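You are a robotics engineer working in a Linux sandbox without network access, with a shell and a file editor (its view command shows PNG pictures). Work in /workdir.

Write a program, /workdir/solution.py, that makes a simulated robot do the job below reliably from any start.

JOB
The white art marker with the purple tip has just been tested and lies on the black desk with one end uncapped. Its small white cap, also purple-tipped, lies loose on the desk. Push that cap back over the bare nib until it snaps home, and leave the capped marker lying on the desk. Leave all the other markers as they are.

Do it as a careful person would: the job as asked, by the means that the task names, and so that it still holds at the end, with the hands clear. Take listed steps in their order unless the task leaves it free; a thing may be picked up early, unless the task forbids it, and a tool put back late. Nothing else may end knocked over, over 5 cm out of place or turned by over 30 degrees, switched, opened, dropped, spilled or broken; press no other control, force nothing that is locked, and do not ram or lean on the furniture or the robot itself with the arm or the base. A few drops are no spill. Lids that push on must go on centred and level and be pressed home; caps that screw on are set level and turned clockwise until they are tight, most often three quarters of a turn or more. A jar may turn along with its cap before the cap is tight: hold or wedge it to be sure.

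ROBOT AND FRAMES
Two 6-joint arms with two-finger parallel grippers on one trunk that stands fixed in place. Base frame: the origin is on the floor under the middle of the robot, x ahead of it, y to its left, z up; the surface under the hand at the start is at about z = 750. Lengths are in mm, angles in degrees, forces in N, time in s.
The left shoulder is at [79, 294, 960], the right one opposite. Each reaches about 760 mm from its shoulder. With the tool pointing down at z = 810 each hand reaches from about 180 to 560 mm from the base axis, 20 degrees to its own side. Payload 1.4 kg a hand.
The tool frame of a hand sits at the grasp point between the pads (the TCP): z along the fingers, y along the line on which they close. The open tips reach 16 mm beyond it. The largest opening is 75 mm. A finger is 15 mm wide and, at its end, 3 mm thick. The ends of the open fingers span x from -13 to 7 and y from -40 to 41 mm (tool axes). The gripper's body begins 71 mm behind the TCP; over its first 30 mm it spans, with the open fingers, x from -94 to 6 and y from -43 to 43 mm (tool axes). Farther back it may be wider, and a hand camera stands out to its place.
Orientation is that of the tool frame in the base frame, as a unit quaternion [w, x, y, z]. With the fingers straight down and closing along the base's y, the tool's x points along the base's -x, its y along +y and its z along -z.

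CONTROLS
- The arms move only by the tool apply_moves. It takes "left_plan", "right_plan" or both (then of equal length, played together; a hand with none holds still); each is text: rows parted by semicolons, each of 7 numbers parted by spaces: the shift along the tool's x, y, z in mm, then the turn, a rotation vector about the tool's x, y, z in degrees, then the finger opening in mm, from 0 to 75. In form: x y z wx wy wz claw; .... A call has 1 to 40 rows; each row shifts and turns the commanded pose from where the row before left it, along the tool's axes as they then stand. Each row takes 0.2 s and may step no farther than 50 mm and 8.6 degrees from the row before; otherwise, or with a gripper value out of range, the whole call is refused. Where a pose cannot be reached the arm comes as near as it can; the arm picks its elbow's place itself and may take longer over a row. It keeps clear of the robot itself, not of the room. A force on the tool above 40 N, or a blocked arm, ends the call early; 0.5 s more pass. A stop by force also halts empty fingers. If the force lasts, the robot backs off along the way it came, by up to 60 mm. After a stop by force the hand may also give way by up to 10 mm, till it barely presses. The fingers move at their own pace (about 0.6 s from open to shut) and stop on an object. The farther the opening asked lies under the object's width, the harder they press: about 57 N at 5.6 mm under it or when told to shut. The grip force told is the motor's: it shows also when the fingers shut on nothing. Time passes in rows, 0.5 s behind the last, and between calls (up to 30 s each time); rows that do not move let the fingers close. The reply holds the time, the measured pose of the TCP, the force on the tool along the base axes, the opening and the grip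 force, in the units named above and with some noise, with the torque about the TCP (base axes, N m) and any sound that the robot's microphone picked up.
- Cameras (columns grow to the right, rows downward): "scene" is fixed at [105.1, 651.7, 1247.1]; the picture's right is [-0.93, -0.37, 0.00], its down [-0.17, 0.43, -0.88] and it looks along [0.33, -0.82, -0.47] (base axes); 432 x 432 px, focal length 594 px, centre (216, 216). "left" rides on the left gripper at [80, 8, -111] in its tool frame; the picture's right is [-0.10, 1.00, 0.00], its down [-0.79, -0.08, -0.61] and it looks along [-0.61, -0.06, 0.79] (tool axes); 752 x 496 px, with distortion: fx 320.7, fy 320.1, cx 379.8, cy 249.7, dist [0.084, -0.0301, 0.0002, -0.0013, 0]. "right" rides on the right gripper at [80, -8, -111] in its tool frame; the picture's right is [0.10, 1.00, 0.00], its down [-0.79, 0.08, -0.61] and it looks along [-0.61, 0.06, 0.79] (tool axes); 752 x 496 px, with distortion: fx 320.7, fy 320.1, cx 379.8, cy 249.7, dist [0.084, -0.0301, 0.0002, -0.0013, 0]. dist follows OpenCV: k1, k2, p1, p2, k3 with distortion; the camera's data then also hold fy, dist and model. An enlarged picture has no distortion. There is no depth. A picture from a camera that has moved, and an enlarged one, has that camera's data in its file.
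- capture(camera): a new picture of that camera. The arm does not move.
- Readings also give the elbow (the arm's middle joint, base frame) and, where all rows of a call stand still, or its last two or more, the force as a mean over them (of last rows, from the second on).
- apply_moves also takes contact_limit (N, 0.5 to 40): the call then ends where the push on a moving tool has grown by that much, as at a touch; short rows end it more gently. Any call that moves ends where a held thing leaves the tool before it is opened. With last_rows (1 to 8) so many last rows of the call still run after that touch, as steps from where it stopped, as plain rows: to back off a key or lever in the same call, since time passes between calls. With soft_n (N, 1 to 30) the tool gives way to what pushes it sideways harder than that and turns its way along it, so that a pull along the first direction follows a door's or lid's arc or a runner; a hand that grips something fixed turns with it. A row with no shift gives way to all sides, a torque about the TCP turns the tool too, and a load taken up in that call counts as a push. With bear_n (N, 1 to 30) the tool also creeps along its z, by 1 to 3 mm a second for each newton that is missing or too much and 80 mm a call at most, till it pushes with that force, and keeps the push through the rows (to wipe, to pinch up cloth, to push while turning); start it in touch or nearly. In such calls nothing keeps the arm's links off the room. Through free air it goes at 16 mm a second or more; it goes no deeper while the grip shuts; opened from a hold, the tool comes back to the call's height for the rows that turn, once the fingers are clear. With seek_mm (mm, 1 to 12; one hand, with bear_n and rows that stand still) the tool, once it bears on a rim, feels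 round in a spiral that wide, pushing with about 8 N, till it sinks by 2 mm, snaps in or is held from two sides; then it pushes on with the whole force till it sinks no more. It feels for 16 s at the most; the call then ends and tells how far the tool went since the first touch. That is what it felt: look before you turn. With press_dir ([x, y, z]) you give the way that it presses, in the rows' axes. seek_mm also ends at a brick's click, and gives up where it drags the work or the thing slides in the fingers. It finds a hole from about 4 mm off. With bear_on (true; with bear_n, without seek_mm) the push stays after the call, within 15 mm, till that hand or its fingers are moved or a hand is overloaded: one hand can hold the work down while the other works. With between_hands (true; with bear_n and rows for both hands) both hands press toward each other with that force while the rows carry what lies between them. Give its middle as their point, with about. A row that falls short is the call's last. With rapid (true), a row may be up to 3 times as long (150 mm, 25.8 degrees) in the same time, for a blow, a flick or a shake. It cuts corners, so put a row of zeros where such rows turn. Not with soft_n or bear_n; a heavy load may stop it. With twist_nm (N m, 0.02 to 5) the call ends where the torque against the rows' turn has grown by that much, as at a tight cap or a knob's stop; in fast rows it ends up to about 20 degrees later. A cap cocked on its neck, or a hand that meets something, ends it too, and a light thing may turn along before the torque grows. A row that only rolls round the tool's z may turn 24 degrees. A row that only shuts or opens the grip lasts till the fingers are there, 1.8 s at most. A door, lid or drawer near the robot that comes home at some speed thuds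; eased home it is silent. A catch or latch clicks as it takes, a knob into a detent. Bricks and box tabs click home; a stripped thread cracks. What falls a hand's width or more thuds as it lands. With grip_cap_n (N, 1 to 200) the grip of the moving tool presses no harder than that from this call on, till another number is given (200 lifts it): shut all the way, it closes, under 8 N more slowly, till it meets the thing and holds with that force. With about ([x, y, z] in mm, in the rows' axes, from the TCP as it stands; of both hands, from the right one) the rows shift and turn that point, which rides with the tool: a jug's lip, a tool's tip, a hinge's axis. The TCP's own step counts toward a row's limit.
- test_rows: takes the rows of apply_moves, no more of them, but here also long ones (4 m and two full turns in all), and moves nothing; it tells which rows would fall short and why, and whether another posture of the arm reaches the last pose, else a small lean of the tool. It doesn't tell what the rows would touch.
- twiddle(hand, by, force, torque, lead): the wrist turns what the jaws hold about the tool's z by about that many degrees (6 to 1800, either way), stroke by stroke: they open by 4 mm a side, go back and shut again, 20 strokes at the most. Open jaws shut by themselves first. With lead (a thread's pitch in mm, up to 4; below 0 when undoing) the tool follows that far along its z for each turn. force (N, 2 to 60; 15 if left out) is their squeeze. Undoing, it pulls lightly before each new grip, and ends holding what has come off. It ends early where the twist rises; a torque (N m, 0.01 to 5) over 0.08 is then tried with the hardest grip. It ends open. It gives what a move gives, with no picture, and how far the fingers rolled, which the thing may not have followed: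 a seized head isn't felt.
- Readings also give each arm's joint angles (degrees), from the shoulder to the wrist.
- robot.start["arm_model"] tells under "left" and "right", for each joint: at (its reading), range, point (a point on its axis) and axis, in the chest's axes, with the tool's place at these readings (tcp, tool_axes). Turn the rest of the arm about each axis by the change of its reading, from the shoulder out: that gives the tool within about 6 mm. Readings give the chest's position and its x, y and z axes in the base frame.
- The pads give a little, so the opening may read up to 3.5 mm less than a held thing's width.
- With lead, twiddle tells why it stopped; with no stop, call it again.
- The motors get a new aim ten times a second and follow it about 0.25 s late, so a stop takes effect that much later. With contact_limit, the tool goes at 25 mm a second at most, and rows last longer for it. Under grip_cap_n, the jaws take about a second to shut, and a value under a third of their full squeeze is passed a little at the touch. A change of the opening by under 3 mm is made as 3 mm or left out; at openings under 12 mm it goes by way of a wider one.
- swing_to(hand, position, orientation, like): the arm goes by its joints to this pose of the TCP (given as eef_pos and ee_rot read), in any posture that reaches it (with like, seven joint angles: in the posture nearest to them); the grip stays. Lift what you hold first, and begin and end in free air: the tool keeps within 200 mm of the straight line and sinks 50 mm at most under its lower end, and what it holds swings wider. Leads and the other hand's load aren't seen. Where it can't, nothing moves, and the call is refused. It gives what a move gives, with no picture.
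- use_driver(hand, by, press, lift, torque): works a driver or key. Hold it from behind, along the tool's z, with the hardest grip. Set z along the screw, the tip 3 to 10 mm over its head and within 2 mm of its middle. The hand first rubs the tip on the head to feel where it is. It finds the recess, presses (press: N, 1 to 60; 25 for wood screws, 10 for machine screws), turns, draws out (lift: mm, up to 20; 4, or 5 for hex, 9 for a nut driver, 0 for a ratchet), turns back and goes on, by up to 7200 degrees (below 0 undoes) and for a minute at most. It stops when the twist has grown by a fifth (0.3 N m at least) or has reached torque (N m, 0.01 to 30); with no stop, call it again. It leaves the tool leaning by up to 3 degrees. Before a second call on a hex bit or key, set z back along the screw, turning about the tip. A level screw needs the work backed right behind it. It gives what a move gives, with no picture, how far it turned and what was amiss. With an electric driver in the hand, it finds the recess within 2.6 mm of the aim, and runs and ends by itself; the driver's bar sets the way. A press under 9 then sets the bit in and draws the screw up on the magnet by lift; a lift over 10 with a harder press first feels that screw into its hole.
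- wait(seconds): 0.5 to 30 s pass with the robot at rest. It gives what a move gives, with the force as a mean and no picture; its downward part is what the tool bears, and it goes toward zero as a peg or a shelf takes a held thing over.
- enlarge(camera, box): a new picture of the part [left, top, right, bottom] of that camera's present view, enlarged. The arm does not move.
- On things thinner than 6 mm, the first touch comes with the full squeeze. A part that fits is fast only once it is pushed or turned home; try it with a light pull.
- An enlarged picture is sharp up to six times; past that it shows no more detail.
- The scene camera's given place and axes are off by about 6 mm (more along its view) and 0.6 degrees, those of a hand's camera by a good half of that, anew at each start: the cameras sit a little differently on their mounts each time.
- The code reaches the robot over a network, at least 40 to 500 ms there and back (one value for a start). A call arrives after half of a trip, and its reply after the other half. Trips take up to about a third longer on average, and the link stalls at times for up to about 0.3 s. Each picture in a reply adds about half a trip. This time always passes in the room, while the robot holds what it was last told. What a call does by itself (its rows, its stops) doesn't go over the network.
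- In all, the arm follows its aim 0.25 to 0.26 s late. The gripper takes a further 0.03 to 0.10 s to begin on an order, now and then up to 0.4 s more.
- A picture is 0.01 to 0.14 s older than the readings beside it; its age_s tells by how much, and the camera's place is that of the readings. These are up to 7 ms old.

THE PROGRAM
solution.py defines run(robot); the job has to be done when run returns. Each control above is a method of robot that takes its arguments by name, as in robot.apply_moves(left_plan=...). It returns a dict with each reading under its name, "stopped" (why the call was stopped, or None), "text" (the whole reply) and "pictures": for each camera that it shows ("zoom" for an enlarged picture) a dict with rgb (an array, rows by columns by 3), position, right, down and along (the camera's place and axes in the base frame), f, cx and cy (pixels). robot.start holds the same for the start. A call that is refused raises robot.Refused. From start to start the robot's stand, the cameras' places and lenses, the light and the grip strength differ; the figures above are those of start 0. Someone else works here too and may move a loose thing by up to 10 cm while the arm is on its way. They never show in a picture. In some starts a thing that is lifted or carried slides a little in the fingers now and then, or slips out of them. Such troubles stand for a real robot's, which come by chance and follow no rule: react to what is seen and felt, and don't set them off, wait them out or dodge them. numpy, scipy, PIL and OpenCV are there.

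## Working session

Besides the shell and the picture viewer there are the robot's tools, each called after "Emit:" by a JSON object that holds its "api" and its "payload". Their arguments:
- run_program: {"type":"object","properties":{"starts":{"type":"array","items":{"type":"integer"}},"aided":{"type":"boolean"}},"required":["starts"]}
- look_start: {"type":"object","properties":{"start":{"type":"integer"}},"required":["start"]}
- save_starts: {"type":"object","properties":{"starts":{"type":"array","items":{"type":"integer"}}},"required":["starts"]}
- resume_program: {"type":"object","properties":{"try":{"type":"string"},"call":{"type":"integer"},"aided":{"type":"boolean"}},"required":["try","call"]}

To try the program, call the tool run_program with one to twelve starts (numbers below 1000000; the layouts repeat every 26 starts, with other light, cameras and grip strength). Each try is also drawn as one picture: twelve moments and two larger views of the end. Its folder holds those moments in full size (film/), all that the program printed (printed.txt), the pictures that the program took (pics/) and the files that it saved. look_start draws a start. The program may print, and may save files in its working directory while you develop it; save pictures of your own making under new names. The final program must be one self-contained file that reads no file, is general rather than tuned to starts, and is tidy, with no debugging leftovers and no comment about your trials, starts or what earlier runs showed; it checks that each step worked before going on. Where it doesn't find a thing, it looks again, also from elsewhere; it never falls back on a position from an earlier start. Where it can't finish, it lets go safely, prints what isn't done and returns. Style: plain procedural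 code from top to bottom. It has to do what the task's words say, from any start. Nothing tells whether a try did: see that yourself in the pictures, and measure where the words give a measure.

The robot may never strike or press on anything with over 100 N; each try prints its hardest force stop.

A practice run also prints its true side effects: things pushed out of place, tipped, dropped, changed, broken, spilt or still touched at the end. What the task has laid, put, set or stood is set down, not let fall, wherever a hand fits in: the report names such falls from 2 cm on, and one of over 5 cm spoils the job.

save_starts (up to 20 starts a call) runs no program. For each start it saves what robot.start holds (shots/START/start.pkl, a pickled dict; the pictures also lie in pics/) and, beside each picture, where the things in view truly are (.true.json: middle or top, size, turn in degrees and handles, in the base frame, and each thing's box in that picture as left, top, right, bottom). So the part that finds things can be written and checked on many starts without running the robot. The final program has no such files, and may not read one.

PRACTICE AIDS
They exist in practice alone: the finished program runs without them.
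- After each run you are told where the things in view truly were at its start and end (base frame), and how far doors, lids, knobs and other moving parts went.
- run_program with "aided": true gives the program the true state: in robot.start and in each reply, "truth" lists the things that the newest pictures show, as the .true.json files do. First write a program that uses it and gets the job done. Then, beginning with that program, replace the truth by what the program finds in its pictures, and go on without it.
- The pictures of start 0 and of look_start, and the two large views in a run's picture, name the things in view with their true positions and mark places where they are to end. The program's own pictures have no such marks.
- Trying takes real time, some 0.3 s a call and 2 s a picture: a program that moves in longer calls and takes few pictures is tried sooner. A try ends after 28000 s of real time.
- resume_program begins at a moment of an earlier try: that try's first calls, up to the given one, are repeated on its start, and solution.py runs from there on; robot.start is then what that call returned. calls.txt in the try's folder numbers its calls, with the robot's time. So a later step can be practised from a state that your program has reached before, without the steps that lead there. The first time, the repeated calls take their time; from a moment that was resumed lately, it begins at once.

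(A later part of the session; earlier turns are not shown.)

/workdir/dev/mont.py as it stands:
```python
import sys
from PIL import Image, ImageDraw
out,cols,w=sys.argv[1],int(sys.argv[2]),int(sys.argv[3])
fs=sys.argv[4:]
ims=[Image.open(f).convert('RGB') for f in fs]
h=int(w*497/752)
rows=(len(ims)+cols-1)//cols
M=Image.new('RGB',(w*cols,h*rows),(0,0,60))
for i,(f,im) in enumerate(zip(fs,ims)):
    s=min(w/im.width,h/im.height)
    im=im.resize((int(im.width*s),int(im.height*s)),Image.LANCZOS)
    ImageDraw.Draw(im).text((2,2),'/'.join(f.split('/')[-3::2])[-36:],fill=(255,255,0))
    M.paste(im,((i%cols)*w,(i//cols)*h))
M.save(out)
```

Emit:
{"api": "run_program", "payload": {"starts": [0], "aided": true}}

```text
start 0: the program ran to its end; ended at 199 s after 130 calls; force stops 0; side effects: art purple was pushed out of place; picture: runs/007_start0/film.png
truly, at the start (base frame, mm): purple-tipped art marker middle [350.0, 130.0, 757.0], turned -90.0 degrees; chisel end cap middle [290.0, 130.0, 757.0], turned 90.0 degrees; fine end cap middle [330.0, 10.0, 765.0], turned -90.0 degrees; spare paper sheet middle [525.0, -150.0, 750.0], its own corners [[423.0, 0.0, 750.0], [418.0, -297.0, 750.0], [628.0, -301.0, 750.0], [633.0, -4.0, 750.0]], 100% lying open; paper sheet middle [528.0, -148.0, 750.0], its own corners [[423.0, 0.0, 750.0], [424.0, -297.0, 752.0], [633.0, -296.0, 752.0], [633.0, 1.0, 750.0]], 100% lying open; chisel end cap middle [649.0, -6.0, 757.0], turned 94.0 degrees; chisel end cap middle [650.0, -38.0, 757.0], turned 94.0 degrees; chisel end cap middle [650.0, -54.0, 757.0], turned 94.0 degrees; chisel end cap middle [650.0, -70.0, 757.0], turned 94.0 degrees; chisel end cap middle [651.0, -86.0, 757.0], turned 93.0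 degrees; black-capped Inkwold whiteboard marker middle [696.0, 33.0, 758.0], turned -86.0 degrees; chisel end cap middle [651.0, -102.0, 757.0], turned 92.0 degrees; chisel end cap middle [651.0, -118.0, 757.0], turned 92.0 degrees; chisel end cap middle [654.0, -134.0, 757.0], turned 92.0 degrees; navy-capped Dolmiska whiteboard marker middle [698.0, 15.0, 758.0], turned -86.0 degrees; chisel end cap middle [651.0, -150.0, 757.0], turned 92.0 degrees
truly, at the end (base frame, mm): purple-tipped art marker middle [362.0, 196.0, 757.0], turned 172.0 degrees; chisel end cap middle [371.0, 256.0, 757.0], turned -8.0 degrees; fine end cap middle [354.0, 137.0, 757.0], turned 172.0 degrees; front pen pot middle [530.0, -428.0, 807.0], turned -55.0 degrees; spare paper sheet middle [525.0, -150.0, 750.0], its own corners [[423.0, 0.0, 750.0], [418.0, -297.0, 750.0], [628.0, -301.0, 750.0], [633.0, -4.0, 750.0]], 100% lying open; paper sheet middle [528.0, -148.0, 750.0], its own corners [[423.0, 0.0, 750.0], [424.0, -297.0, 752.0], [633.0, -296.0, 752.0], [633.0, 1.0, 750.0]], 100% lying open; back pen pot middle [628.0, -407.0, 807.0], turned -70.0 degrees; navy-capped Dolmiska whiteboard marker middle [628.0, -423.0, 816.0], turned -90.0 degrees; chisel end cap middle [650.0, -246.0, 757.0], turned 91.0 degrees; marker cap middle [653.0, -431.0, 868.0], turned -90.0 degrees; chisel end cap middle [650.0, -230.0, 757.0], turned 91.0 degrees; chisel end cap middle [650.0, -214.0, 757.0], turned 91.0 degrees; chisel end cap middle [651.0, -198.0, 757.0], turned 91.0 degrees; chisel end cap middle [652.0, -182.0, 757.0], turned 91.0 degrees; chisel end cap middle [653.0, -166.0, 757.0], turned 92.0 degrees; small whiteboard middle [545.0, 562.0, 754.0], turned -87.0 degrees
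898.9] cmd-off [ 1.04 -3.74  1.16] op 38.2/0 F [-3.5, 0.3, -2.0]
   truth [('purple', [362.0, 265.0, 797.0], -175.0, 72), ('fine e', [375.0, 210.0, 815.0], -172.0, 72)]
t=181.7 left rows 11 at [354.9 173.6 789. ] cmd-off [1.27 0.15 2.07] op 13.4/57 F [3.5, 0.2, -1.0]
   truth [('purple', [360.0, 196.0, 779.0], 172.0, 91), ('fine e', [352.0, 137.0, 778.0], 172.0, 91)]
   pic 50 inhand [('marker', '0.63', [346.7, 128.8, 777.5], [-0.17, -0.99, -0.01])]
   held left [45.62  0.03 10.55] [ 1.  0. -0.] lean 90.2 support 0.63
t=183.6 left rows 3 at [355.4 175.4 774.9] cmd-off [-2.45  0.72 -3.42] op 13.4/57 F [-0.7, -0.6, 1.5]
   truth [('purple', [360.0, 197.0, 765.0], 172.0, 90), ('fine e', [352.0, 137.0, 765.0], 172.0, 90)]
   down -8 -0.8169739374172877
t=184.6 left rows 1 at [354.7 175.8 769.7] cmd-off [-2.3   0.01 -2.78] op 13.4/57 F [-2.0, 0.6, 2.1]
   truth [('purple', [360.0, 197.0, 760.0], 172.0, 90), ('fine e', [351.0, 138.0, 760.0], 172.0, 90)]
   down -4 -2.0169739374172195
t=185.6 left rows 1 at [357.2 173.4 767.1] cmd-off [ 1.67 -1.65 -0.73] op 13.4/57 F [-3.5, 1.5, 1.8]
   truth [('purple', [362.0, 196.0, 757.0], 172.0, 90), ('fine e', [354.0, 137.0, 758.0], 172.0, 90)]
   down 0 -0.6169739374172423
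t=186.6 left rows 1 at [357.7 175.3 766.6] cmd-off [-4.37  3.04 -7.62] op 13.4/57 F [1.9, -2.6, 7.4]
   truth [('purple', [362.0, 196.0, 757.0], 172.0, 90), ('fine e', [354.0, 137.0, 757.0], 172.0, 90)]
   down 4 2.8830260625827577
t=187.8 left rows 2 at [357.3 174.2 766.4] cmd-off [ -5.08   1.66 -11.39] op 13.4/56 F [0.1, -1.0, 9.7]
   truth [('purple', [362.0, 196.0, 757.0], 172.0, 90), ('fine e', [354.0, 137.0, 757.0], 172.0, 90)]
   down 8 6.683026062582712
t=188.8 left rows 1 at [357.3 173.8 766.8] cmd-off [-3.11  1.65 -5.14] op 13.4/57 F [0.2, -0.3, 3.4]
   truth [('purple', [363.0, 196.0, 757.0], 172.0, 90), ('fine e', [354.0, 137.0, 757.0], 172.0, 90)]
t=190.4 left rows 3 at [355.7 174.5 765.3] cmd-off [-1.51  0.95 -3.64] op 38.4/0 F [-0.3, 1.4, 1.4]
   truth [('purple', [362.0, 196.0, 757.0], 172.0, 90), ('fine e', [354.0, 137.0, 757.0], 172.0, 90)]
t=192.2 left rows 5 at [355.3 173.9 810.2] cmd-off [ 2.7  -1.68  5.86] op 38.4/0 F [0.9, 0.3, -3.6]
   truth [('purple', [362.0, 196.0, 757.0], 172.0, 90), ('fine e', [354.0, 137.0, 757.0], 172.0, 90)]
t=199.0 left rows 30 at [340.9 290.9 901.9] cmd-off [0.31 0.63 3.26] op 38.4/0 F [1.3, -0.1, -1.2]
   truth [('purple', [362.0, 196.0, 757.0], 172.0, 90), ('fine e', [354.0, 137.0, 757.0], 172.0, 90)]
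```

```bash
cd /workdir/runs/007_start0; ls; grep -v "^   truth" printed.txt | cut -c1-230 | head -230
```

```text
calls.txt
film
film.png
ov_001_survey.jpg
ov_002_close.jpg
ov_003_close.jpg
ov_004_close.jpg
ov_005_close.jpg
ov_006_inhand.jpg
ov_007_inhand.jpg
ov_008_close.jpg
ov_009_close.jpg
ov_010_close.jpg
ov_011_inhand.jpg
ov_012_survey.jpg
ov_013_close.jpg
ov_014_close.jpg
ov_015_close.jpg
ov_016_close.jpg
ov_017_close.jpg
ov_018_inhand.jpg
ov_019_joint.jpg
ov_020_joint.jpg
ov_021_joint.jpg
ov_022_joint.jpg
ov_023_joint.jpg
ov_024_joint.jpg
ov_025_joint.jpg
ov_026_joint.jpg
ov_027_joint.jpg
ov_028_joint.jpg
ov_029_joint.jpg
ov_030_joint.jpg
ov_031_joint.jpg
ov_032_joint.jpg
ov_033_joint.jpg
ov_034_joint.jpg
ov_035_joint.jpg
ov_036_joint.jpg
ov_037_joint.jpg
ov_038_joint.jpg
ov_039_joint.jpg
ov_040_joint.jpg
ov_041_joint.jpg
ov_042_joint.jpg
ov_043_joint.jpg
ov_044_joint.jpg
ov_045_joint.jpg
ov_046_joint.jpg
ov_047_joint.jpg
ov_048_joint.jpg
ov_049_joint.jpg
ov_050_inhand.jpg
pics
printed.txt
solution.py
t=6.5 left rows 29 at [469.4 231.9 928.7] cmd-off [-0.07  1.94 -3.44] op 75.0/0 F [-0.8, 0.2, 2.5]
calib left [0.19 0.46 3.64] [0.03940591291845881, 0.03940591291843267]
t=14.4 right rows 33 at [ 470.6 -230.2  929.2] cmd-off [-1.27 -3.64 -3.94] op 75.0/0 F [-0.2, 1.5, 3.0]
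calib right [ 1.56 -1.25 -3.61] [0.07926323228707355, 0.07926323228706518]
t=21.1 right rows 27 at [ 340.9 -289.2  899.8] cmd-off [-1.13 -0.74  0.52] op 75.0/0 F [-0.9, 0.6, -0.5]
t=27.7 left rows 29 at [368.5 149.8 915.4] cmd-off [-0.39 -2.48 -1.56] op 75.0/0 F [-3.5, 3.0, -1.2]
   pic 1 survey [('marker', '0.84', [417.2, 128.2, 751.8], [1.0, -0.05, -0.04])]
   pic 2 close [('marker', '0.87', [416.9, 128.3, 752.1], [1.0, -0.05, -0.06])]
t=31.4 left rows 9 at [347.  129.7 819.6] cmd-off [-2.52  1.33 -5.62] op 38.0/0 F [0.1, 0.4, 1.4]
   pic 3 close [('marker', '0.94', [417.3, 127.7, 754.1], [1.0, -0.04, -0.03])]
t=33.2 left rows 2 at [347.6 129.7 792. ] cmd-off [-1.65  0.52 -5.22] op 38.0/0 F [0.0, 0.9, 1.9]
   pic 4 close [('marker', '0.90', [417.4, 128.2, 754.3], [1.0, -0.04, -0.03])]
   grasp miss [2.492857716370038, 1.0642331899958266, 26.101436247921445, -0.21703984726221134, 0.691317411331747, -0.281098604002414, 0]
t=35.3 left rows 4 at [349.4 129.  766.1] cmd-off [-2.71  0.78 -6.  ] op 38.0/0 F [-0.3, -1.4, 2.7]
   pic 5 close [('marker', '0.88', [417.8, 128.4, 754.5], [1.0, -0.03, -0.02])]
   grasp miss [3.6500734709636444, 1.6368250939019915, 0.39952821538565697, -0.5579453002229742, 0.9257264229622616, -0.09274641589177227, 0]
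t=37.4 left rows 3 at [348.7 131.7 765.4] cmd-off [-2.01 -1.92 -5.3 ] op 13.6/57 F [-0.4, 1.3, 3.1]
t=39.0 left rows 4 at [350.1 131.3 783.4] cmd-off [ 1.83 -2.2   6.94] op 13.6/57 F [-0.8, -0.1, -1.9]
   pic 6 inhand [('marker', '0.78', [419.1, 128.8, 772.8], [1.0, -0.03, -0.02])]
   held left [-68.86  -0.41  11.69] [-1.   -0.    0.03] lean -88.3 support 0.78
t=46.9 left rows 33 at [365.2 224.8 790.1] cmd-off [1.26 0.11 2.58] op 13.6/57 F [3.2, -1.7, -2.0]
   pic 7 inhand [('marker', '0.79', [353.2, 156.2, 780.9], [-0.17, -0.99, 0.01])]
   held left [-68.93  -0.39  11.71] [-1.   -0.    0.03] lean -88.3 support 0.79
t=49.0 left rows 4 at [357.6 229.4 772.8] cmd-off [-1.66  0.33 -4.03] op 13.6/57 F [-0.5, -0.3, 1.6]
   down -8 -1.8904420103225448
t=50.1 left rows 1 at [359.4 227.3 769. ] cmd-off [ 2.3  -0.97 -1.16] op 13.6/57 F [-0.2, 0.3, -0.2]
   down -4 -1.6904420103224993
t=51.1 left rows 1 at [360.8 228.5 767. ] cmd-off [-5.54  1.38 -6.17] op 13.6/57 F [-2.1, 0.2, 5.4]
   down 0 0.3095579896775007
t=52.1 left rows 1 at [360.8 227.7 766. ] cmd-off [-6.32 -0.68 -9.14] op 13.6/57 F [0.2, 0.3, 6.4]
   down 4 3.3095579896775007
t=53.3 left rows 2 at [361.2 228.7 765.7] cmd-off [ -5.56   1.15 -12.82] op 13.6/57 F [0.0, -2.0, 10.4]
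   down 8 7.009557989677546
t=54.3 left rows 1 at [361.2 228.9 766.1] cmd-off [-4.06  1.87 -6.28] op 13.6/57 F [-0.2, -2.1, 5.1]
t=56.6 left rows 3 at [364.3 228.  766.7] cmd-off [-7.16  2.77 -6.88] op 38.4/0 F [0.4, 0.6, 0.8]
t=58.4 left rows 5 at [363.7 229.  812.3] cmd-off [ 2.87 -1.26  5.07] op 38.4/0 F [0.7, 0.0, -3.7]
t=67.2 left rows 40 at [358.8 210.8 849.8] cmd-off [-0.37  0.7   0.89] op 38.4/0 F [3.5, -0.8, -0.7]
t=70.4 left rows 12 at [355.9 206.6 818. ] cmd-off [-2.61 -0.18 -3.96] op 38.4/0 F [-1.0, 0.0, 0.2]
   pic 8 close [('marker', '0.89', [346.4, 161.0, 759.3], [-0.18, -0.98, 0.02])]
t=72.2 left rows 2 at [354.7 207.2 796. ] cmd-off [-3.23 -0.13 -4.52] op 38.4/0 F [1.3, 0.2, 2.0]
   pic 9 close [('marker', '0.93', [346.8, 161.9, 758.4], [-0.18, -0.98, 0.01])]
   grasp miss [-0.5404209683149539, -0.1920858509297868, 28.755304245030636, 4.621182472568414e-17, 1.2722162772966475e-14, -0.416239113229403, 0]
t=74.5 left rows 5 at [354.4 207.4 767.5] cmd-off [-2.74  0.17 -4.54] op 38.4/0 F [-1.5, -0.6, 3.6]
   pic 10 close [('marker', '0.94', [347.0, 161.5, 756.9], [-0.17, -0.98, 0.01])]
   grasp miss [0.008781988321508779, -0.7005225617277826, 1.3296923690932507, -0.16149751676350113, 0.014240734964189868, -0.14886614131986767, 0]
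t=76.6 left rows 3 at [354.2 207.4 767.1] cmd-off [-2.54  0.17 -4.14] op 13.4/57 F [-0.2, -0.2, 2.5]
t=78.2 left rows 4 at [354.6 207.4 787.8] cmd-off [ 3.18 -1.23  4.76] op 13.4/57 F [0.9, -1.8, -3.0]
   pic 11 inhand [('marker', '0.84', [346.2, 162.6, 776.7], [-0.18, -0.98, 0.0])]
   held left [45.6  -0.01 11.01] [1. 0. 0.] lean 90.0 support 0.84
t=83.2 right rows 18 at [368.3  -8.9 917.4] cmd-off [-2.24  0.33 -2.99] op 75.0/0 F [1.6, -0.3, 0.5]
   pic 12 survey [('cap', '0.93', [329.1, 33.0, 770.4], [0.05, 0.09, -0.99])]
   pic 13 close [('cap', '0.97', [329.8, 34.6, 764.7], [0.06, 0.09, -0.99])]
t=89.3 right rows 21 at [328.1  28.8 842.5] cmd-off [-3.81  0.69 -4.07] op 38.0/0 F [1.7, 0.6, 1.3]
   pic 14 close [('cap', '0.90', [325.6, 38.0, 766.2], [0.06, 0.11, -0.99])]
t=91.0 right rows 2 at [325.8  34.6 820.8] cmd-off [-2.5  -1.   -6.41] op 38.0/0 F [-0.4, -1.4, 2.8]
   pic 15 close [('cap', '0.93', [323.9, 37.4, 764.8], [0.07, 0.13, -0.99])]
   grasp miss [16.10695174925182, 3.1754400215466183, 25.016509695151814, -0.4265479002243213, 0.26117490584571407, 0.19591247433310802, 0]
t=93.1 right rows 4 at [322.   32.5 799.1] cmd-off [-3.99 -1.27 -5.96] op 38.0/0 F [-0.9, -3.0, 2.0]
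   pic 16 close [('cap', '0.93', [322.1, 36.6, 764.2], [0.07, 0.14, -0.99])]
   grasp miss [5.563585842377922, 1.348033139678887, 6.762767120876528, -0.2008172062510844, 0.3238611035929149, 0.05279960136246493, 0]
t=94.8 right rows 2 at [319.4  30.4 790. ] cmd-off [-3.3 -1.  -5.3] op 38.0/0 F [0.1, -1.9, 3.1]
   pic 17 close [('cap', '0.92', [321.6, 36.1, 763.8], [0.07, 0.14, -0.99])]
   grasp miss [0.035537912145496606, -0.2871959818809585, -0.26766128019098595, 0.1800393042351015, 0.021834100711316716, 0.06148292983113609, 0]
t=96.9 right rows 3 at [319.   29.7 788.9] cmd-off [-2.9 -0.3 -4.2] op 13.2/56 F [-1.9, -3.4, 2.0]
t=98.5 right rows 4 at [318.5  29.  806.6] cmd-off [0.32 3.14 7.77] op 13.2/56 F [-2.8, -2.8, -1.6]
   pic 18 inhand [('cap', '0.66', [318.5, 37.9, 780.8], [0.0, 0.14, -0.99])]
   held right [ 4.33  0.5  27.13] [0.29 0.02 0.96] lean 16.8 support 0.66
t=101.8 left rows 10 at [364.  249.8 810.7] cmd-off [-0.01  0.99 -0.47] op 13.4/57 F [-5.6, -1.6, 2.1]
t=109.4 right rows 34 at [392.5  95.3 851.2] cmd-off [ 0.4  -1.72 -3.45] op 13.2/57 F [-1.8, -0.1, 1.3]
t=111.0 right rows 4 at [379.5 141.5 836. ] cmd-off [ 0.77  2.01 -3.25] op 13.2/56 F [-3.1, -2.8, 3.1]
   pic 19 joint [('cap', '0.61', [377.4, 167.2, 825.0], [-0.21, 0.93, -0.3]), ('marker', '0.64', [354.8, 214.3, 837.7], [0.16, -0.96, 0.25])]
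   held right [ 4.16  0.12 27.79] [0.3  0.02 0.95] lean 17.4 support 0.61
far gap 45.54 lat [ 15.38  -3.56 -23.87] tilt [2.82 1.37 2.87]
t=114.1 right rows 8 at [360.1 175.6 851.7] cmd-off [-1.69  1.16  7.94] op 13.2/57 F [4.0, 2.5, -1.5]
t=115.1 right rows 1 at [356.6 173.8 849.7] cmd-off [-0.67  1.89  8.73] op 13.2/57 F [3.7, 2.3, -3.4]
t=116.2 right rows 1 at [358.6 175.8 852.5] cmd-off [ 1.01  3.2  10.2 ] op 13.2/58 F [-1.4, -0.5, -2.6]
   pic 20 joint [('cap', '0.63', [358.4, 202.1, 843.1], [-0.16, 0.95, -0.25]), ('marker', '0.66', [353.5, 212.6, 844.4], [0.15, -0.96, 0.25])]
   held right [ 3.88  0.5  28.01] [0.3  0.02 0.95] lean 17.4 support 0.63
   pic 21 joint [('marker', '0.39', [369.4, 204.1, 814.2], [0.19, -0.94, 0.29]), ('cap', '0.46', [370.0, 189.3, 817.6], [-0.17, 0.94, -0.31])]
   held left [45.34 -0.1  11.04] [ 1. -0.  0.] lean 89.9 support 0.39
near gap 15.40 lat [-2.38 -0.75 -1.45] tilt [-1.44  0.05  0.96]
t=118.6 right rows 3 at [359.5 186.6 849.1] cmd-off [-3.36  1.45 -3.27] op 13.2/57 F [-2.6, -4.7, 1.4]
t=119.6 right rows 1 at [362.4 185.3 849.1] cmd-off [ 1.51 -1.03  7.41] op 13.2/57 F [4.9, 3.7, -3.2]
t=120.6 right rows 1 at [358.5 186.3 851.5] cmd-off [-1.92  1.36  8.5 ] op 13.2/57 F [4.2, 3.3, -4.0]
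   pic 22 joint [('cap', '0.64', [357.5, 213.3, 841.9], [-0.19, 0.95, -0.23]), ('marker', '0.68', [354.0, 215.2, 842.4], [0.15, -0.96, 0.25])]
   held right [ 3.82  0.54 28.27] [0.3  0.02 0.95] lean 17.5 support 0.64
   pic 23 joint [('marker', '0.38', [369.4, 204.3, 813.9], [0.19, -0.94, 0.28]), ('cap', '0.51', [369.9, 199.8, 816.2], [-0.2, 0.94, -0.29])]
   held left [45.15 -0.18 11.29] [ 1. -0.  0.] lean 89.7 support 0.38
near gap 5.35 lat [-0.58  0.04  0.5 ] tilt [-0.03  0.04  0.03]
t=122.6 right rows 1 at [360.  189.2 853.4] cmd-off [-1.98  0.36 -7.19] op 13.2/57 F [-3.2, -5.1, 3.1]
t=123.6 right rows 1 at [358.6 188.7 849.3] cmd-off [-2.58 -0.58 -6.67] op 13.2/57 F [0.8, -1.1, 1.3]
t=124.6 right rows 1 at [358.9 188.5 849.8] cmd-off [-0.84  1.33  7.  ] op 13.2/57 F [2.4, 2.0, -2.6]
   pic 24 joint [('cap', '0.63', [357.8, 216.1, 840.1], [-0.19, 0.95, -0.23]), ('marker', '0.66', [353.7, 215.1, 842.1], [0.15, -0.96, 0.25])]
   held right [ 3.47  0.56 28.91] [0.3  0.02 0.95] lean 17.5 support 0.63
   pic 25 joint [('marker', '0.39', [369.5, 204.3, 813.6], [0.2, -0.94, 0.28]), ('cap', '0.49', [370.2, 201.8, 814.8], [-0.2, 0.93, -0.3])]
   held left [45.04 -0.22 11.47] [ 1.   -0.    0.01] lean 89.6 support 0.39
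near gap 2.98 lat [ 0.13  0.01 -0.05] tilt [-0.15  0.03  0.08]
t=126.6 right rows 1 at [359.2 187.3 849. ] cmd-off [-0.1   0.42 -1.23] op 13.2/57 F [-2.4, -3.3, 1.2]
t=127.7 right rows 1 at [358.1 188.7 849.9] cmd-off [-2.48  1.19 -2.92] op 13.2/57 F [1.2, 1.8, -1.3]
t=128.7 right rows 1 at [359.2 187.8 849.2] cmd-off [-0.85  0.66 -2.31] op 13.2/57 F [-1.7, -1.9, 0.4]
   pic 26 joint [('cap', '0.56', [357.7, 215.9, 838.7], [-0.21, 0.95, -0.23]), ('marker', '0.68', [354.6, 214.7, 841.1], [0.15, -0.96, 0.25])]
   held right [ 3.26  0.2  29.38] [0.31 0.01 0.95] lean 18.0 support 0.56
   pic 27 joint [('marker', '0.39', [369.5, 204.4, 813.3], [0.2, -0.94, 0.28]), ('cap', '0.51', [369.5, 202.1, 815.0], [-0.2, 0.94, -0.29])]
   held left [44.86 -0.25 11.79] [ 1.   -0.01  0.01] lean 89.4 support 0.39
near gap 2.65 lat [-0.85 -0.21 -0.3 ] tilt [0.14 0.21 0.53]
t=130.9 right rows 2 at [360.8 193.8 849.3] cmd-off [-1.08  2.47 -3.55] op 13.2/57 F [-3.5, -3.1, 1.9]
t=131.9 right rows 1 at [357.8 195.9 848.7] cmd-off [-1.9   0.7  -3.92] op 13.2/57 F [-3.3, -4.7, 1.6]
t=132.9 right rows 1 at [357.5 194.5 847.4] cmd-off [-0.4  -0.61  6.45] op 13.2/57 F [2.7, 2.1, -2.7]
   pic 28 joint [('cap', '0.63', [356.5, 222.4, 838.0], [-0.21, 0.95, -0.21]), ('marker', '0.66', [353.8, 214.2, 842.3], [0.15, -0.96, 0.25])]
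   held right [ 3.53  0.56 29.12] [0.32 0.02 0.95] lean 18.4 support 0.63
   pic 29 joint [('marker', '0.35', [369.5, 204.5, 812.9], [0.2, -0.94, 0.27]), ('cap', '0.51', [368.9, 208.0, 812.3], [-0.2, 0.94, -0.29])]
   held left [44.64 -0.31 12.18] [ 1.   -0.01  0.01] lean 89.2 support 0.35
near gap -3.90 lat [-0.16 -0.16 -0.53] tilt [-0.15 -0.   -0.24]
t=134.9 right rows 1 at [356.4 200.4 847.2] cmd-off [-1.49  0.73 -5.92] op 13.2/57 F [-2.9, -6.9, 1.6]
t=136.0 right rows 1 at [357.  199.3 846.2] cmd-off [-0.39 -0.29 -4.57] op 13.2/57 F [-2.9, -3.7, 2.2]
t=137.0 right rows 1 at [357.9 199.3 846. ] cmd-off [-1.34 -0.01 -3.8 ] op 13.2/56 F [-3.9, -3.4, 1.3]
   pic 30 joint [('cap', '0.63', [356.8, 227.3, 836.1], [-0.21, 0.95, -0.22]), ('marker', '0.66', [356.1, 214.4, 840.8], [0.2, -0.95, 0.23])]
   held right [ 3.41  0.54 29.37] [0.32 0.02 0.95] lean 18.5 support 0.63
   pic 31 joint [('marker', '0.31', [369.6, 204.5, 813.0], [0.2, -0.94, 0.28]), ('cap', '0.49', [368.4, 213.4, 811.6], [-0.2, 0.94, -0.28])]
   held left [44.74 -0.31 12.06] [ 1.   -0.01  0.01] lean 89.3 support 0.31
near gap -9.71 lat [ 0.23 -0.01 -0.23] tilt [-0.07 -0.05 -0.17]
t=138.9 right rows 1 at [356.7 203.6 845.2] cmd-off [-1.83  1.17 -6.71] op 13.2/57 F [0.4, -0.8, 0.5]
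t=140.0 right rows 1 at [356.2 204.8 844.9] cmd-off [-0.47  1.69 -3.89] op 13.2/57 F [-1.7, -2.8, 2.3]
t=141.0 right rows 1 at [357.2 204.3 845.5] cmd-off [ 0.24 -0.41  4.22] op 13.2/57 F [1.7, 1.2, -1.3]
   pic 32 joint [('cap', '0.66', [355.9, 231.9, 835.8], [-0.22, 0.95, -0.22]), ('marker', '0.61', [355.9, 214.7, 841.3], [0.2, -0.95, 0.23])]
   held right [ 3.83  0.57 29.07] [0.33 0.02 0.94] lean 19.1 support 0.66
   pic 33 joint [('marker', '0.24', [370.2, 204.7, 813.5], [0.19, -0.94, 0.28]), ('cap', '0.47', [368.3, 217.4, 810.1], [-0.2, 0.94, -0.29])]
   held left [45.04 -0.14 11.39] [ 1.   -0.    0.01] lean 89.6 support 0.24
near gap -13.89 lat [ 0.48  0.08 -0.06] tilt [ 0.08 -0.02 -0.25]
t=143.0 right rows 1 at [355.5 207.4 844.6] cmd-off [-0.77  1.75 -5.82] op 13.2/57 F [-3.9, -5.1, 3.0]
t=144.0 right rows 1 at [355.5 208.6 844.3] cmd-off [-0.41  1.31 -5.4 ] op 13.2/57 F [0.2, -1.1, 0.0]
t=145.0 right rows 1 at [356.5 208.5 845.1] cmd-off [1.05 0.08 5.85] op 13.2/57 F [1.2, 2.6, -2.6]
   pic 34 joint [('cap', '0.63', [355.4, 236.1, 835.4], [-0.22, 0.95, -0.22]), ('marker', '0.64', [356.1, 215.0, 841.6], [0.2, -0.95, 0.23])]
   held right [ 3.66  0.61 29.08] [0.32 0.02 0.95] lean 18.9 support 0.63
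   pic 35 joint [('marker', '0.23', [370.6, 204.7, 813.9], [0.19, -0.94, 0.29]), ('cap', '0.47', [367.8, 221.2, 808.8], [-0.2, 0.93, -0.31])]
   held left [45.24 -0.   10.97] [1. 0. 0.] lean 89.8 support 0.23
in gap -17.87 lat [0.51 0.14 0.13] tilt [0.1  0.07 0.13]
give [array([ 0.2 , -0.06, -0.04,  0.07, -1.01, -0.  ]), array([ 0.28,  0.05, -0.05, -0.04, -0.07,  0.  ])]
t=147.8 left rows 5 at [366.7 246.4 812.1] cmd-off [  2.09 -12.64   8.58] op 13.4/58 F [-1.9, 1.9, -1.1]
t=147.8 right rows 5 at [354.4 210.1 846. ] cmd-off [-9.53  6.22  5.26] op 13.2/57 F [4.2, -0.5, -1.2]
  F 5 left axial 4.1 [1.92 0.46 0.23] [0.08 1.16 0.05] [ 0.13  0.29 -0.43  0.08 -1.21  0.08] meanF [-1.89, 2.99, -0.94]
  F 5 right axial 1.7 [-1.76 -0.04  1.3 ] [-0.29 -0.13 -0.12] [ 0.36 -0.16  0.39 -0.69  0.48  0.27] meanF [3.8, -0.39, -1.39]
   pic 36 joint [('cap', '0.64', [353.8, 238.0, 836.2], [-0.21, 0.95, -0.22]), ('marker', '0.63', [355.5, 214.6, 843.8], [0.2, -0.95, 0.25])]
   held right [ 3.4   0.59 29.38] [0.32 0.02 0.95] lean 18.6 support 0.64
   pic 37 joint [('marker', '0.21', [372.8, 200.6, 816.4], [0.24, -0.93, 0.29]), ('cap', '0.49', [367.5, 219.5, 810.0], [-0.19, 0.92, -0.33])]
   held left [45.27 -1.36 10.61] [ 1.   -0.05 -0.  ] lean 90.2 support 0.21
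  press gap -20.71 lat [-0.27 -0.08 -0.07] tilt [-3.1  -0.56  0.17]
t=150.6 left rows 5 at [366.6 245.  813.3] cmd-off [  6.74 -27.6   18.85] op 13.4/57 F [-4.1, 6.1, -2.3]
t=150.6 right rows 5 at [353.1 210.8 846.8] cmd-off [-21.11  12.92   4.76] op 13.2/58 F [3.5, -6.2, 0.3]
  F 10 left axial 5.7 [1.51 0.6  0.96] [0.04 1.66 0.05] [ 0.15  0.18 -0.33  0.15 -1.72  0.08] meanF [-4.78, 6.44, -2.15]
  F 10 right axial 2.5 [-2.92 -0.05  2.27] [-0.13 -0.07 -0.48] [ 0.51 -0.37  0.36 -0.31  0.53 -0.11] meanF [4.15, -5.06, 0.46]
   pic 38 joint [('cap', '0.63', [352.6, 238.6, 836.9], [-0.21, 0.95, -0.22]), ('marker', '0.66', [354.1, 214.7, 844.7], [0.21, -0.95, 0.25])]
   held right [ 3.2  0.6 29.6] [0.32 0.02 0.95] lean 18.4 support 0.63
   pic 39 joint [('marker', '0.21', [373.1, 199.1, 817.8], [0.24, -0.92, 0.3]), ('cap', '0.47', [367.9, 218.1, 811.5], [-0.19, 0.92, -0.33])]
   held left [45.39 -1.3  10.41] [ 1.   -0.04 -0.01] lean 90.3 support 0.21
  press gap -20.83 lat [-0.22 -0.07 -0.07] tilt [-3.22 -0.64  0.01]
t=153.4 left rows 5 at [367.1 243.3 814.2] cmd-off [ 10.52 -41.49  30.36] op 13.4/57 F [-2.9, 10.1, -4.4]
t=153.4 right rows 5 at [352.1 212.1 848.2] cmd-off [-33.19  18.7    3.66] op 13.2/57 F [2.4, -10.6, 0.9]
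   !! None ['heard: snap']
  F 15 left axial 7.7 [1.64 0.73 1.3 ] [-0.12  2.05  0.26] [ 0.28  0.33 -0.6   0.42 -2.14 -0.05] meanF [-3.7, 10.68, -4.12]
  F 15 right axial 3.6 [-3.7   0.2   3.93] [-0.1   0.09 -0.51] [ 0.66 -0.48  0.19 -0.06  0.51 -0.06] meanF [3.05, -11.21, 1.22]
   pic 40 joint [('cap', '0.66', [351.4, 240.3, 837.9], [-0.21, 0.95, -0.23]), ('marker', '0.63', [353.3, 216.0, 845.4], [0.21, -0.95, 0.25])]
   held right [ 3.16  0.67 29.41] [0.31 0.01 0.95] lean 18.3 support 0.66
   pic 41 joint [('marker', '0.21', [373.6, 197.5, 819.6], [0.24, -0.92, 0.31]), ('cap', '0.47', [368.2, 217.4, 812.7], [-0.19, 0.92, -0.35])]
   held left [45.48 -1.25 10.2 ] [ 1.   -0.04 -0.01] lean 90.4 support 0.21
  press gap -21.64 lat [-0.11  0.05  0.29] tilt [-3.   -0.55  0.22]
t=156.2 left rows 5 at [367.4 242.2 814.9] cmd-off [ 14.24 -55.15  42.96] op 13.4/57 F [-4.8, 14.2, -5.0]
t=156.2 right rows 5 at [351.3 213.3 848.2] cmd-off [-45.65  24.23   3.95] op 13.2/57 F [5.1, -13.6, 2.0]
  F 20 left axial 9.0 [1.69 0.84 1.63] [-0.13  2.21  0.28] [ 0.4   0.29 -0.65  0.49 -2.35  0.03] meanF [-6.06, 14.11, -4.28]
  F 20 right axial 4.9 [-4.25  0.16  4.23] [-0.06  0.25 -0.54] [ 0.8  -0.36 -0.04  0.03  0.47 -0.02] meanF [4.76, -13.67, 2.53]
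   pic 42 joint [('cap', '0.58', [350.5, 241.5, 837.8], [-0.21, 0.95, -0.22]), ('marker', '0.62', [352.4, 216.8, 845.6], [0.21, -0.94, 0.25])]
   held right [ 3.03  0.63 29.91] [0.31 0.02 0.95] lean 18.4 support 0.58
   pic 43 joint [('marker', '0.21', [374.0, 196.5, 820.6], [0.24, -0.92, 0.32]), ('cap', '0.47', [368.6, 216.3, 813.6], [-0.2, 0.92, -0.35])]
   held left [45.55 -1.25 10.05] [ 1.   -0.04 -0.01] lean 90.5 support 0.21
  press gap -21.75 lat [-0.14  0.03  0.24] tilt [-3.03 -0.71 -0.35]
t=159.0 left rows 5 at [367.9 241.4 815.3] cmd-off [ 17.5  -68.18  56.65] op 13.4/57 F [-5.1, 18.9, -6.1]
t=159.0 right rows 5 at [350.3 214.4 848.3] cmd-off [-58.1   29.51   4.14] op 13.2/58 F [6.5, -17.4, 4.3]
  F 25 left axial 9.9 [2.01 0.94 1.76] [-0.11  2.6   0.44] [ 0.38  0.37 -0.72  0.48 -2.74 -0.15] meanF [-4.83, 18.99, -5.81]
  F 25 right axial 6.1 [-5.01  0.1   4.61] [-0.15  0.27 -0.55] [ 0.97 -0.31 -0.03 -0.2   0.61  0.13] meanF [6.19, -18.15, 4.16]
   pic 44 joint [('cap', '0.61', [349.5, 242.9, 838.2], [-0.21, 0.95, -0.22]), ('marker', '0.63', [351.4, 218.2, 845.9], [0.21, -0.94, 0.25])]
   held right [ 2.96  0.71 29.81] [0.31 0.03 0.95] lean 18.3 support 0.61
   pic 45 joint [('marker', '0.22', [374.4, 195.7, 821.3], [0.24, -0.91, 0.32]), ('cap', '0.47', [368.9, 215.5, 814.2], [-0.19, 0.91, -0.35])]
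   held left [45.54 -1.29 10.03] [ 1.   -0.04 -0.01] lean 90.7 support 0.22
  press gap -21.71 lat [-0.13  0.05  0.29] tilt [-3.24 -0.76 -0.37]
t=161.8 left rows 5 at [367.8 240.1 815.9] cmd-off [ 21.1  -79.73  70.84] op 13.4/57 F [-5.0, 22.4, -7.8]
t=161.8 right rows 5 at [349.1 215.8 848.8] cmd-off [-70.51  34.15   3.93] op 13.2/56 F [8.6, -21.3, 3.5]
  F 30 left axial 11.3 [1.65 0.93 1.96] [-0.12  2.76  0.47] [ 0.52  0.26 -0.63  0.47 -2.95 -0.04] meanF [-5.57, 23.9, -7.65]
  F 30 right axial 7.5 [-5.92  0.11  5.45] [-0.13  0.39 -0.73] [ 1.16 -0.3  -0.21 -0.09  0.65  0.05] meanF [8.88, -20.7, 3.6]
   pic 46 joint [('cap', '0.71', [348.5, 244.0, 838.8], [-0.21, 0.95, -0.22]), ('marker', '0.63', [350.4, 219.4, 846.4], [0.22, -0.94, 0.25])]
   held right [ 2.88  0.8  29.8 ] [0.31 0.02 0.95] lean 18.2 support 0.71
   pic 47 joint [('marker', '0.21', [373.1, 194.2, 823.0], [0.19, -0.92, 0.35]), ('cap', '0.47', [369.1, 214.1, 814.8], [-0.2, 0.91, -0.37])]
   held left [45.76  0.46  9.76] [ 1.    0.01 -0.02] lean 90.9 support 0.21
  press gap -21.83 lat [0.34 0.13 0.2 ] tilt [-0.26 -0.44 -1.49]
t=165.8 left rows 11 at [366.5 247.8 813.1] cmd-off [-2.51  2.99 -2.87] op 13.4/57 F [4.3, -0.4, -1.1]
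t=165.8 right rows 11 at [356.6 208.5 847.4] cmd-off [0.95 0.08 3.55] op 13.2/57 F [1.3, 1.8, -1.4]
   pic 48 joint [('cap', '0.68', [356.2, 236.0, 837.1], [-0.2, 0.95, -0.24]), ('marker', '0.62', [357.7, 211.5, 844.8], [0.2, -0.95, 0.25])]
   held right [ 3.02  0.7  29.52] [0.31 0.02 0.95] lean 18.1 support 0.68
   pic 49 joint [('marker', '0.22', [372.3, 201.7, 819.1], [0.21, -0.92, 0.33]), ('cap', '0.47', [367.7, 221.7, 811.1], [-0.2, 0.91, -0.35])]
   held left [45.86  0.12  9.57] [ 1.    0.   -0.02] lean 91.1 support 0.22
after gap -21.78 lat [0.23 0.09 0.17] tilt [-0.7  -0.29 -0.6 ]
t=168.4 right rows 3 at [356.9 208.2 848.4] cmd-off [0.65 0.38 2.55] op 38.2/0 F [1.1, 1.0, -1.7]
t=170.0 right rows 4 at [364.8 153.3 863.4] cmd-off [ 0.4  -2.47  6.5 ] op 38.2/0 F [1.7, 3.2, -3.2]
t=178.7 right rows 39 at [ 335.9 -291.   898.9] cmd-off [ 1.04 -3.74  1.16] op 38.2/0 F [-3.5, 0.3, -2.0]
t=181.7 left rows 11 at [354.9 173.6 789. ] cmd-off [1.27 0.15 2.07] op 13.4/57 F [3.5, 0.2, -1.0]
   pic 50 inhand [('marker', '0.63', [346.7, 128.8, 777.5], [-0.17, -0.99, -0.01])]
   held left [45.62  0.03 10.55] [ 1.  0. -0.] lean 90.2 support 0.63
t=183.6 left rows 3 at [355.4 175.4 774.9] cmd-off [-2.45  0.72 -3.42] op 13.4/57 F [-0.7, -0.6, 1.5]
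   down -8 -0.8169739374172877
t=184.6 left rows 1 at [354.7 175.8 769.7] cmd-off [-2.3   0.01 -2.78] op 13.4/57 F [-2.0, 0.6, 2.1]
   down -4 -2.0169739374172195
t=185.6 left rows 1 at [357.2 173.4 767.1] cmd-off [ 1.67 -1.65 -0.73] op 13.4/57 F [-3.5, 1.5, 1.8]
   down 0 -0.6169739374172423
t=186.6 left rows 1 at [357.7 175.3 766.6] cmd-off [-4.37  3.04 -7.62] op 13.4/57 F [1.9, -2.6, 7.4]
   down 4 2.8830260625827577
t=187.8 left rows 2 at [357.3 174.2 766.4] cmd-off [ -5.08   1.66 -11.39] op 13.4/56 F [0.1, -1.0, 9.7]
   down 8 6.683026062582712
t=188.8 left rows 1 at [357.3 173.8 766.8] cmd-off [-3.11  1.65 -5.14] op 13.4/57 F [0.2, -0.3, 3.4]
t=190.4 left rows 3 at [355.7 174.5 765.3] cmd-off [-1.51  0.95 -3.64] op 38.4/0 F [-0.3, 1.4, 1.4]
t=192.2 left rows 5 at [355.3 173.9 810.2] cmd-off [ 2.7  -1.68  5.86] op 38.4/0 F [0.9, 0.3, -3.6]
t=199.0 left rows 30 at [340.9 290.9 901.9] cmd-off [0.31 0.63 3.26] op 38.4/0 F [1.3, -0.1, -1.2]
```

View /workdir/runs/007_start0/film.png

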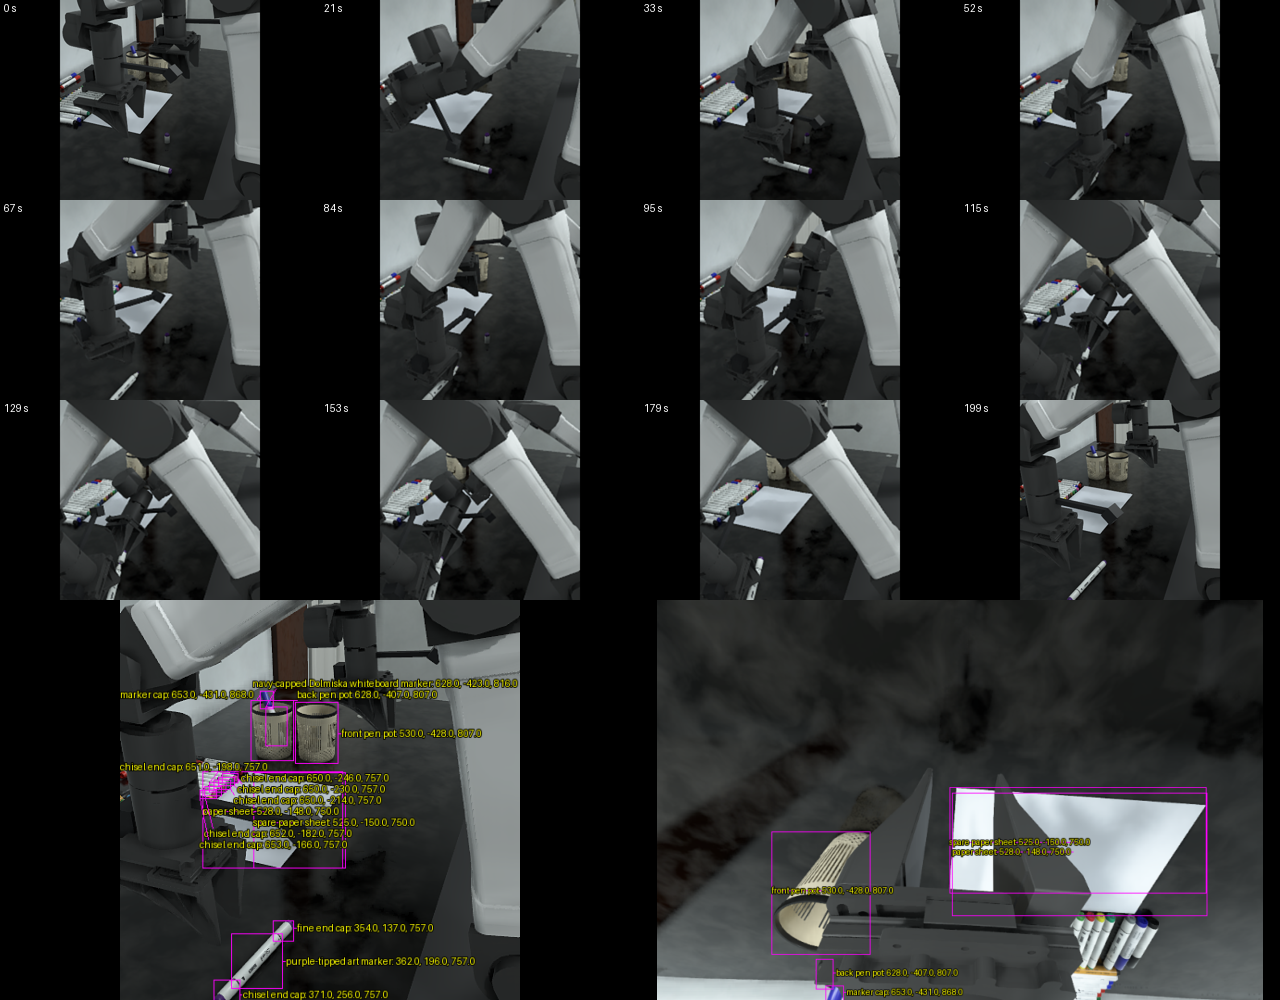

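```bash
cd /workdir/runs/007_start0; python3 ../../dev/mont.py /tmp/m.png 3 600 ov_016_close.jpg ov_018_inhand.jpg ov_019_joint.jpg ov_022_joint.jpg ov_023_joint.jpg ov_035_joint.jpg ov_034_joint.jpg ov_048_joint.jpg ov_049_joint.jpg
```

```text
(no output)
```

View /tmp/m.png

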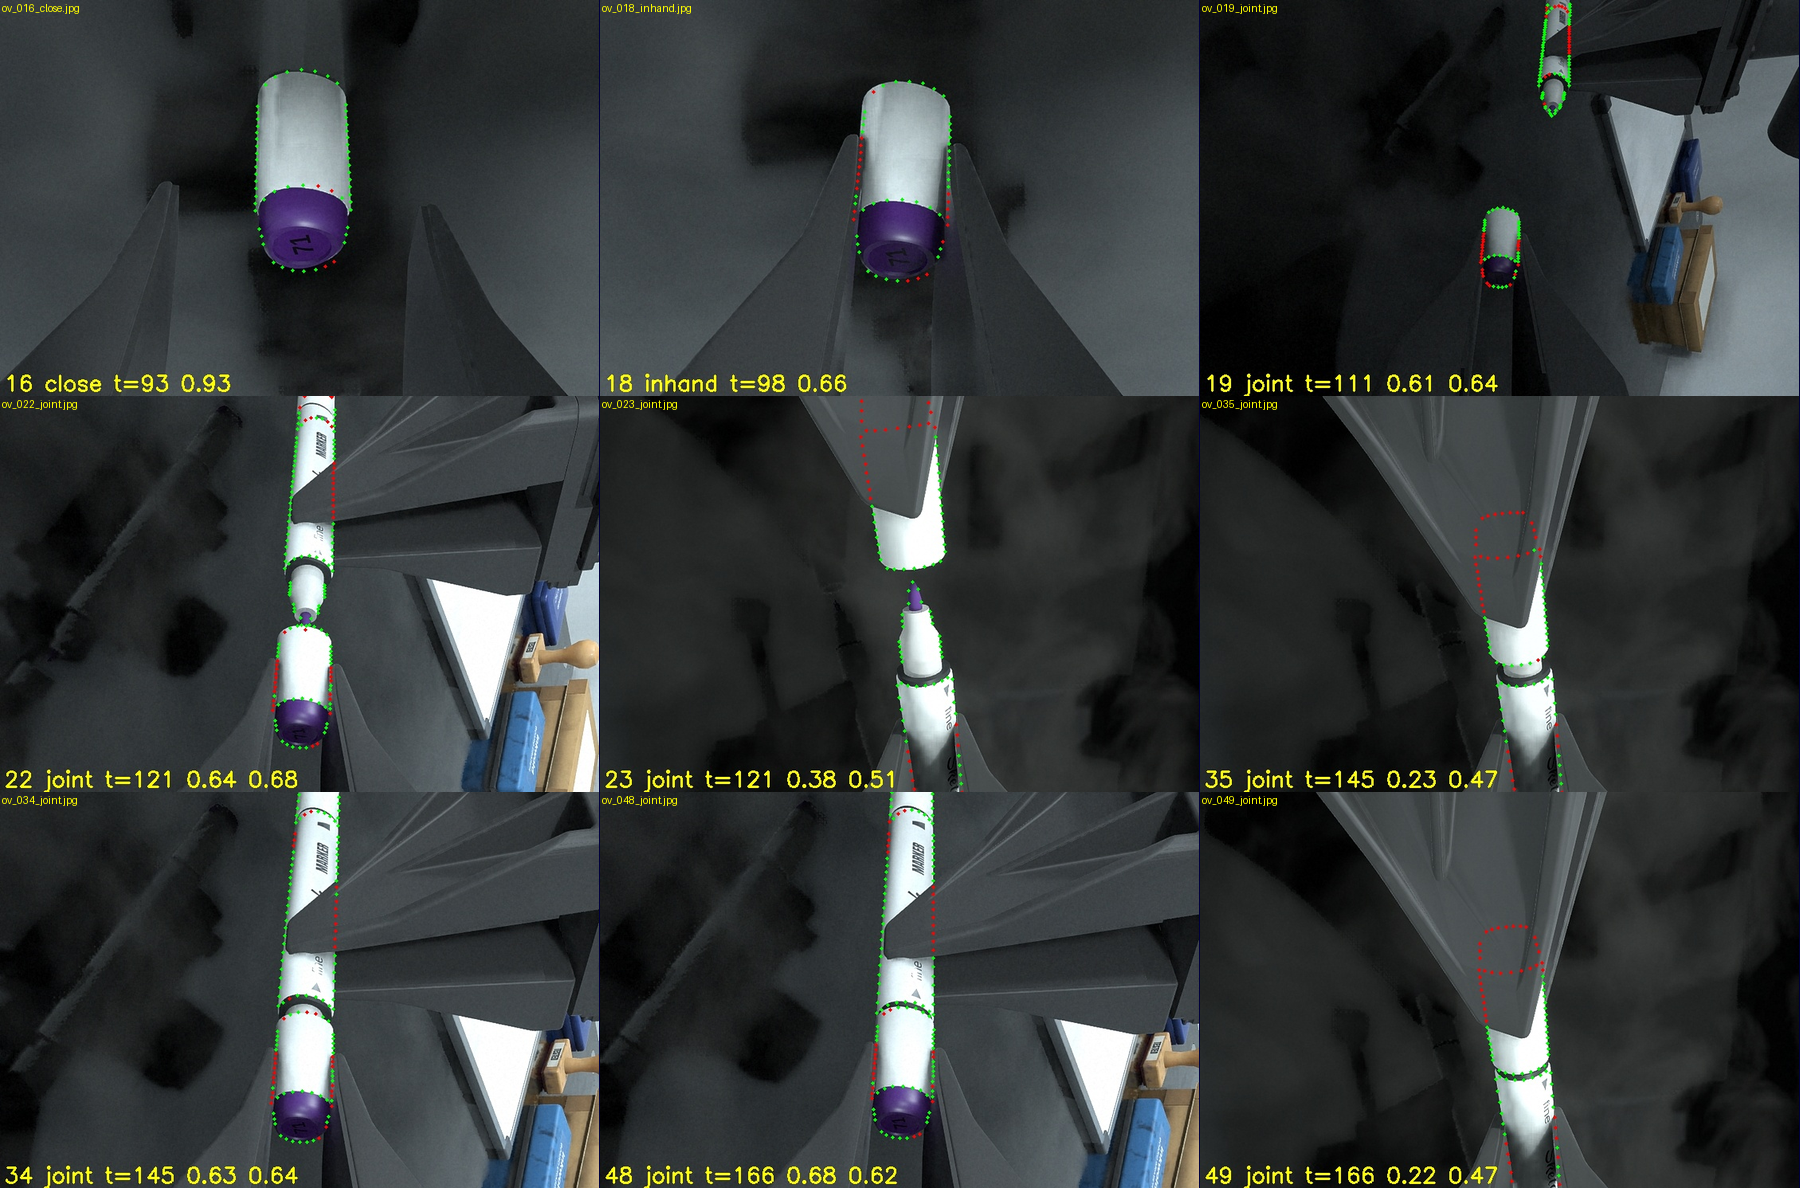

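```bash
cd /workdir/runs/007_start0; python3 ../../dev/mont.py /tmp/m.png 3 600 ov_001_survey.jpg ov_005_close.jpg ov_007_inhand.jpg ov_011_inhand.jpg ov_012_survey.jpg ov_050_inhand.jpg; grep -A1 "^t=" printed.txt | grep truth | sed -n '6,26p' | cut -c1-150
```

```text
   truth [('purple', [350.0, 130.0, 757.0], -90.0, 90), ('fine e', [330.0, 10.0, 765.0], -90.0, 0)]
   truth [('purple', [350.0, 130.0, 757.0], -90.0, 90), ('fine e', [330.0, 10.0, 765.0], -90.0, 0)]
   truth [('purple', [350.0, 132.0, 758.0], -90.0, 90), ('fine e', [330.0, 10.0, 765.0], -90.0, 0)]
   truth [('purple', [351.0, 131.0, 775.0], -90.0, 90), ('fine e', [330.0, 10.0, 765.0], -90.0, 0)]
   truth [('purple', [363.0, 224.0, 781.0], 172.0, 88), ('fine e', [330.0, 10.0, 765.0], -90.0, 0)]
   truth [('purple', [356.0, 228.0, 764.0], 172.0, 88), ('fine e', [330.0, 10.0, 765.0], -90.0, 0)]
   truth [('purple', [358.0, 228.0, 761.0], 172.0, 88), ('fine e', [330.0, 10.0, 765.0], -90.0, 0)]
   truth [('purple', [360.0, 228.0, 759.0], 172.0, 88), ('fine e', [330.0, 10.0, 765.0], -90.0, 0)]
   truth [('purple', [360.0, 228.0, 758.0], 172.0, 89), ('fine e', [330.0, 10.0, 765.0], -90.0, 0)]
   truth [('purple', [360.0, 228.0, 758.0], 172.0, 89), ('fine e', [330.0, 10.0, 765.0], -90.0, 0)]
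   truth [('purple', [360.0, 228.0, 758.0], 172.0, 89), ('fine e', [330.0, 10.0, 765.0], -90.0, 0)]
   truth [('purple', [361.0, 228.0, 757.0], 172.0, 90), ('fine e', [330.0, 10.0, 765.0], -90.0, 0)]
   truth [('purple', [361.0, 228.0, 757.0], 172.0, 90), ('fine e', [330.0, 10.0, 765.0], -90.0, 0)]
   truth [('purple', [361.0, 228.0, 757.0], 172.0, 90), ('fine e', [330.0, 10.0, 765.0], -90.0, 0)]
   truth [('purple', [361.0, 228.0, 757.0], 172.0, 90), ('fine e', [330.0, 10.0, 765.0], -90.0, 0)]
   truth [('purple', [361.0, 228.0, 757.0], 172.0, 90), ('fine e', [330.0, 10.0, 765.0], -90.0, 0)]
   truth [('purple', [361.0, 228.0, 757.0], 172.0, 90), ('fine e', [330.0, 10.0, 765.0], -90.0, 0)]
   truth [('purple', [359.0, 229.0, 757.0], 171.0, 90), ('fine e', [330.0, 10.0, 765.0], -90.0, 0)]
   truth [('purple', [359.0, 229.0, 778.0], 172.0, 90), ('fine e', [330.0, 10.0, 765.0], -90.0, 0)]
   truth [('purple', [360.0, 229.0, 778.0], 172.0, 90), ('fine e', [330.0, 10.0, 765.0], -90.0, 0)]
   truth [('purple', [360.0, 229.0, 778.0], 172.0, 90), ('fine e', [330.0, 10.0, 765.0], -90.0, 0)]
```

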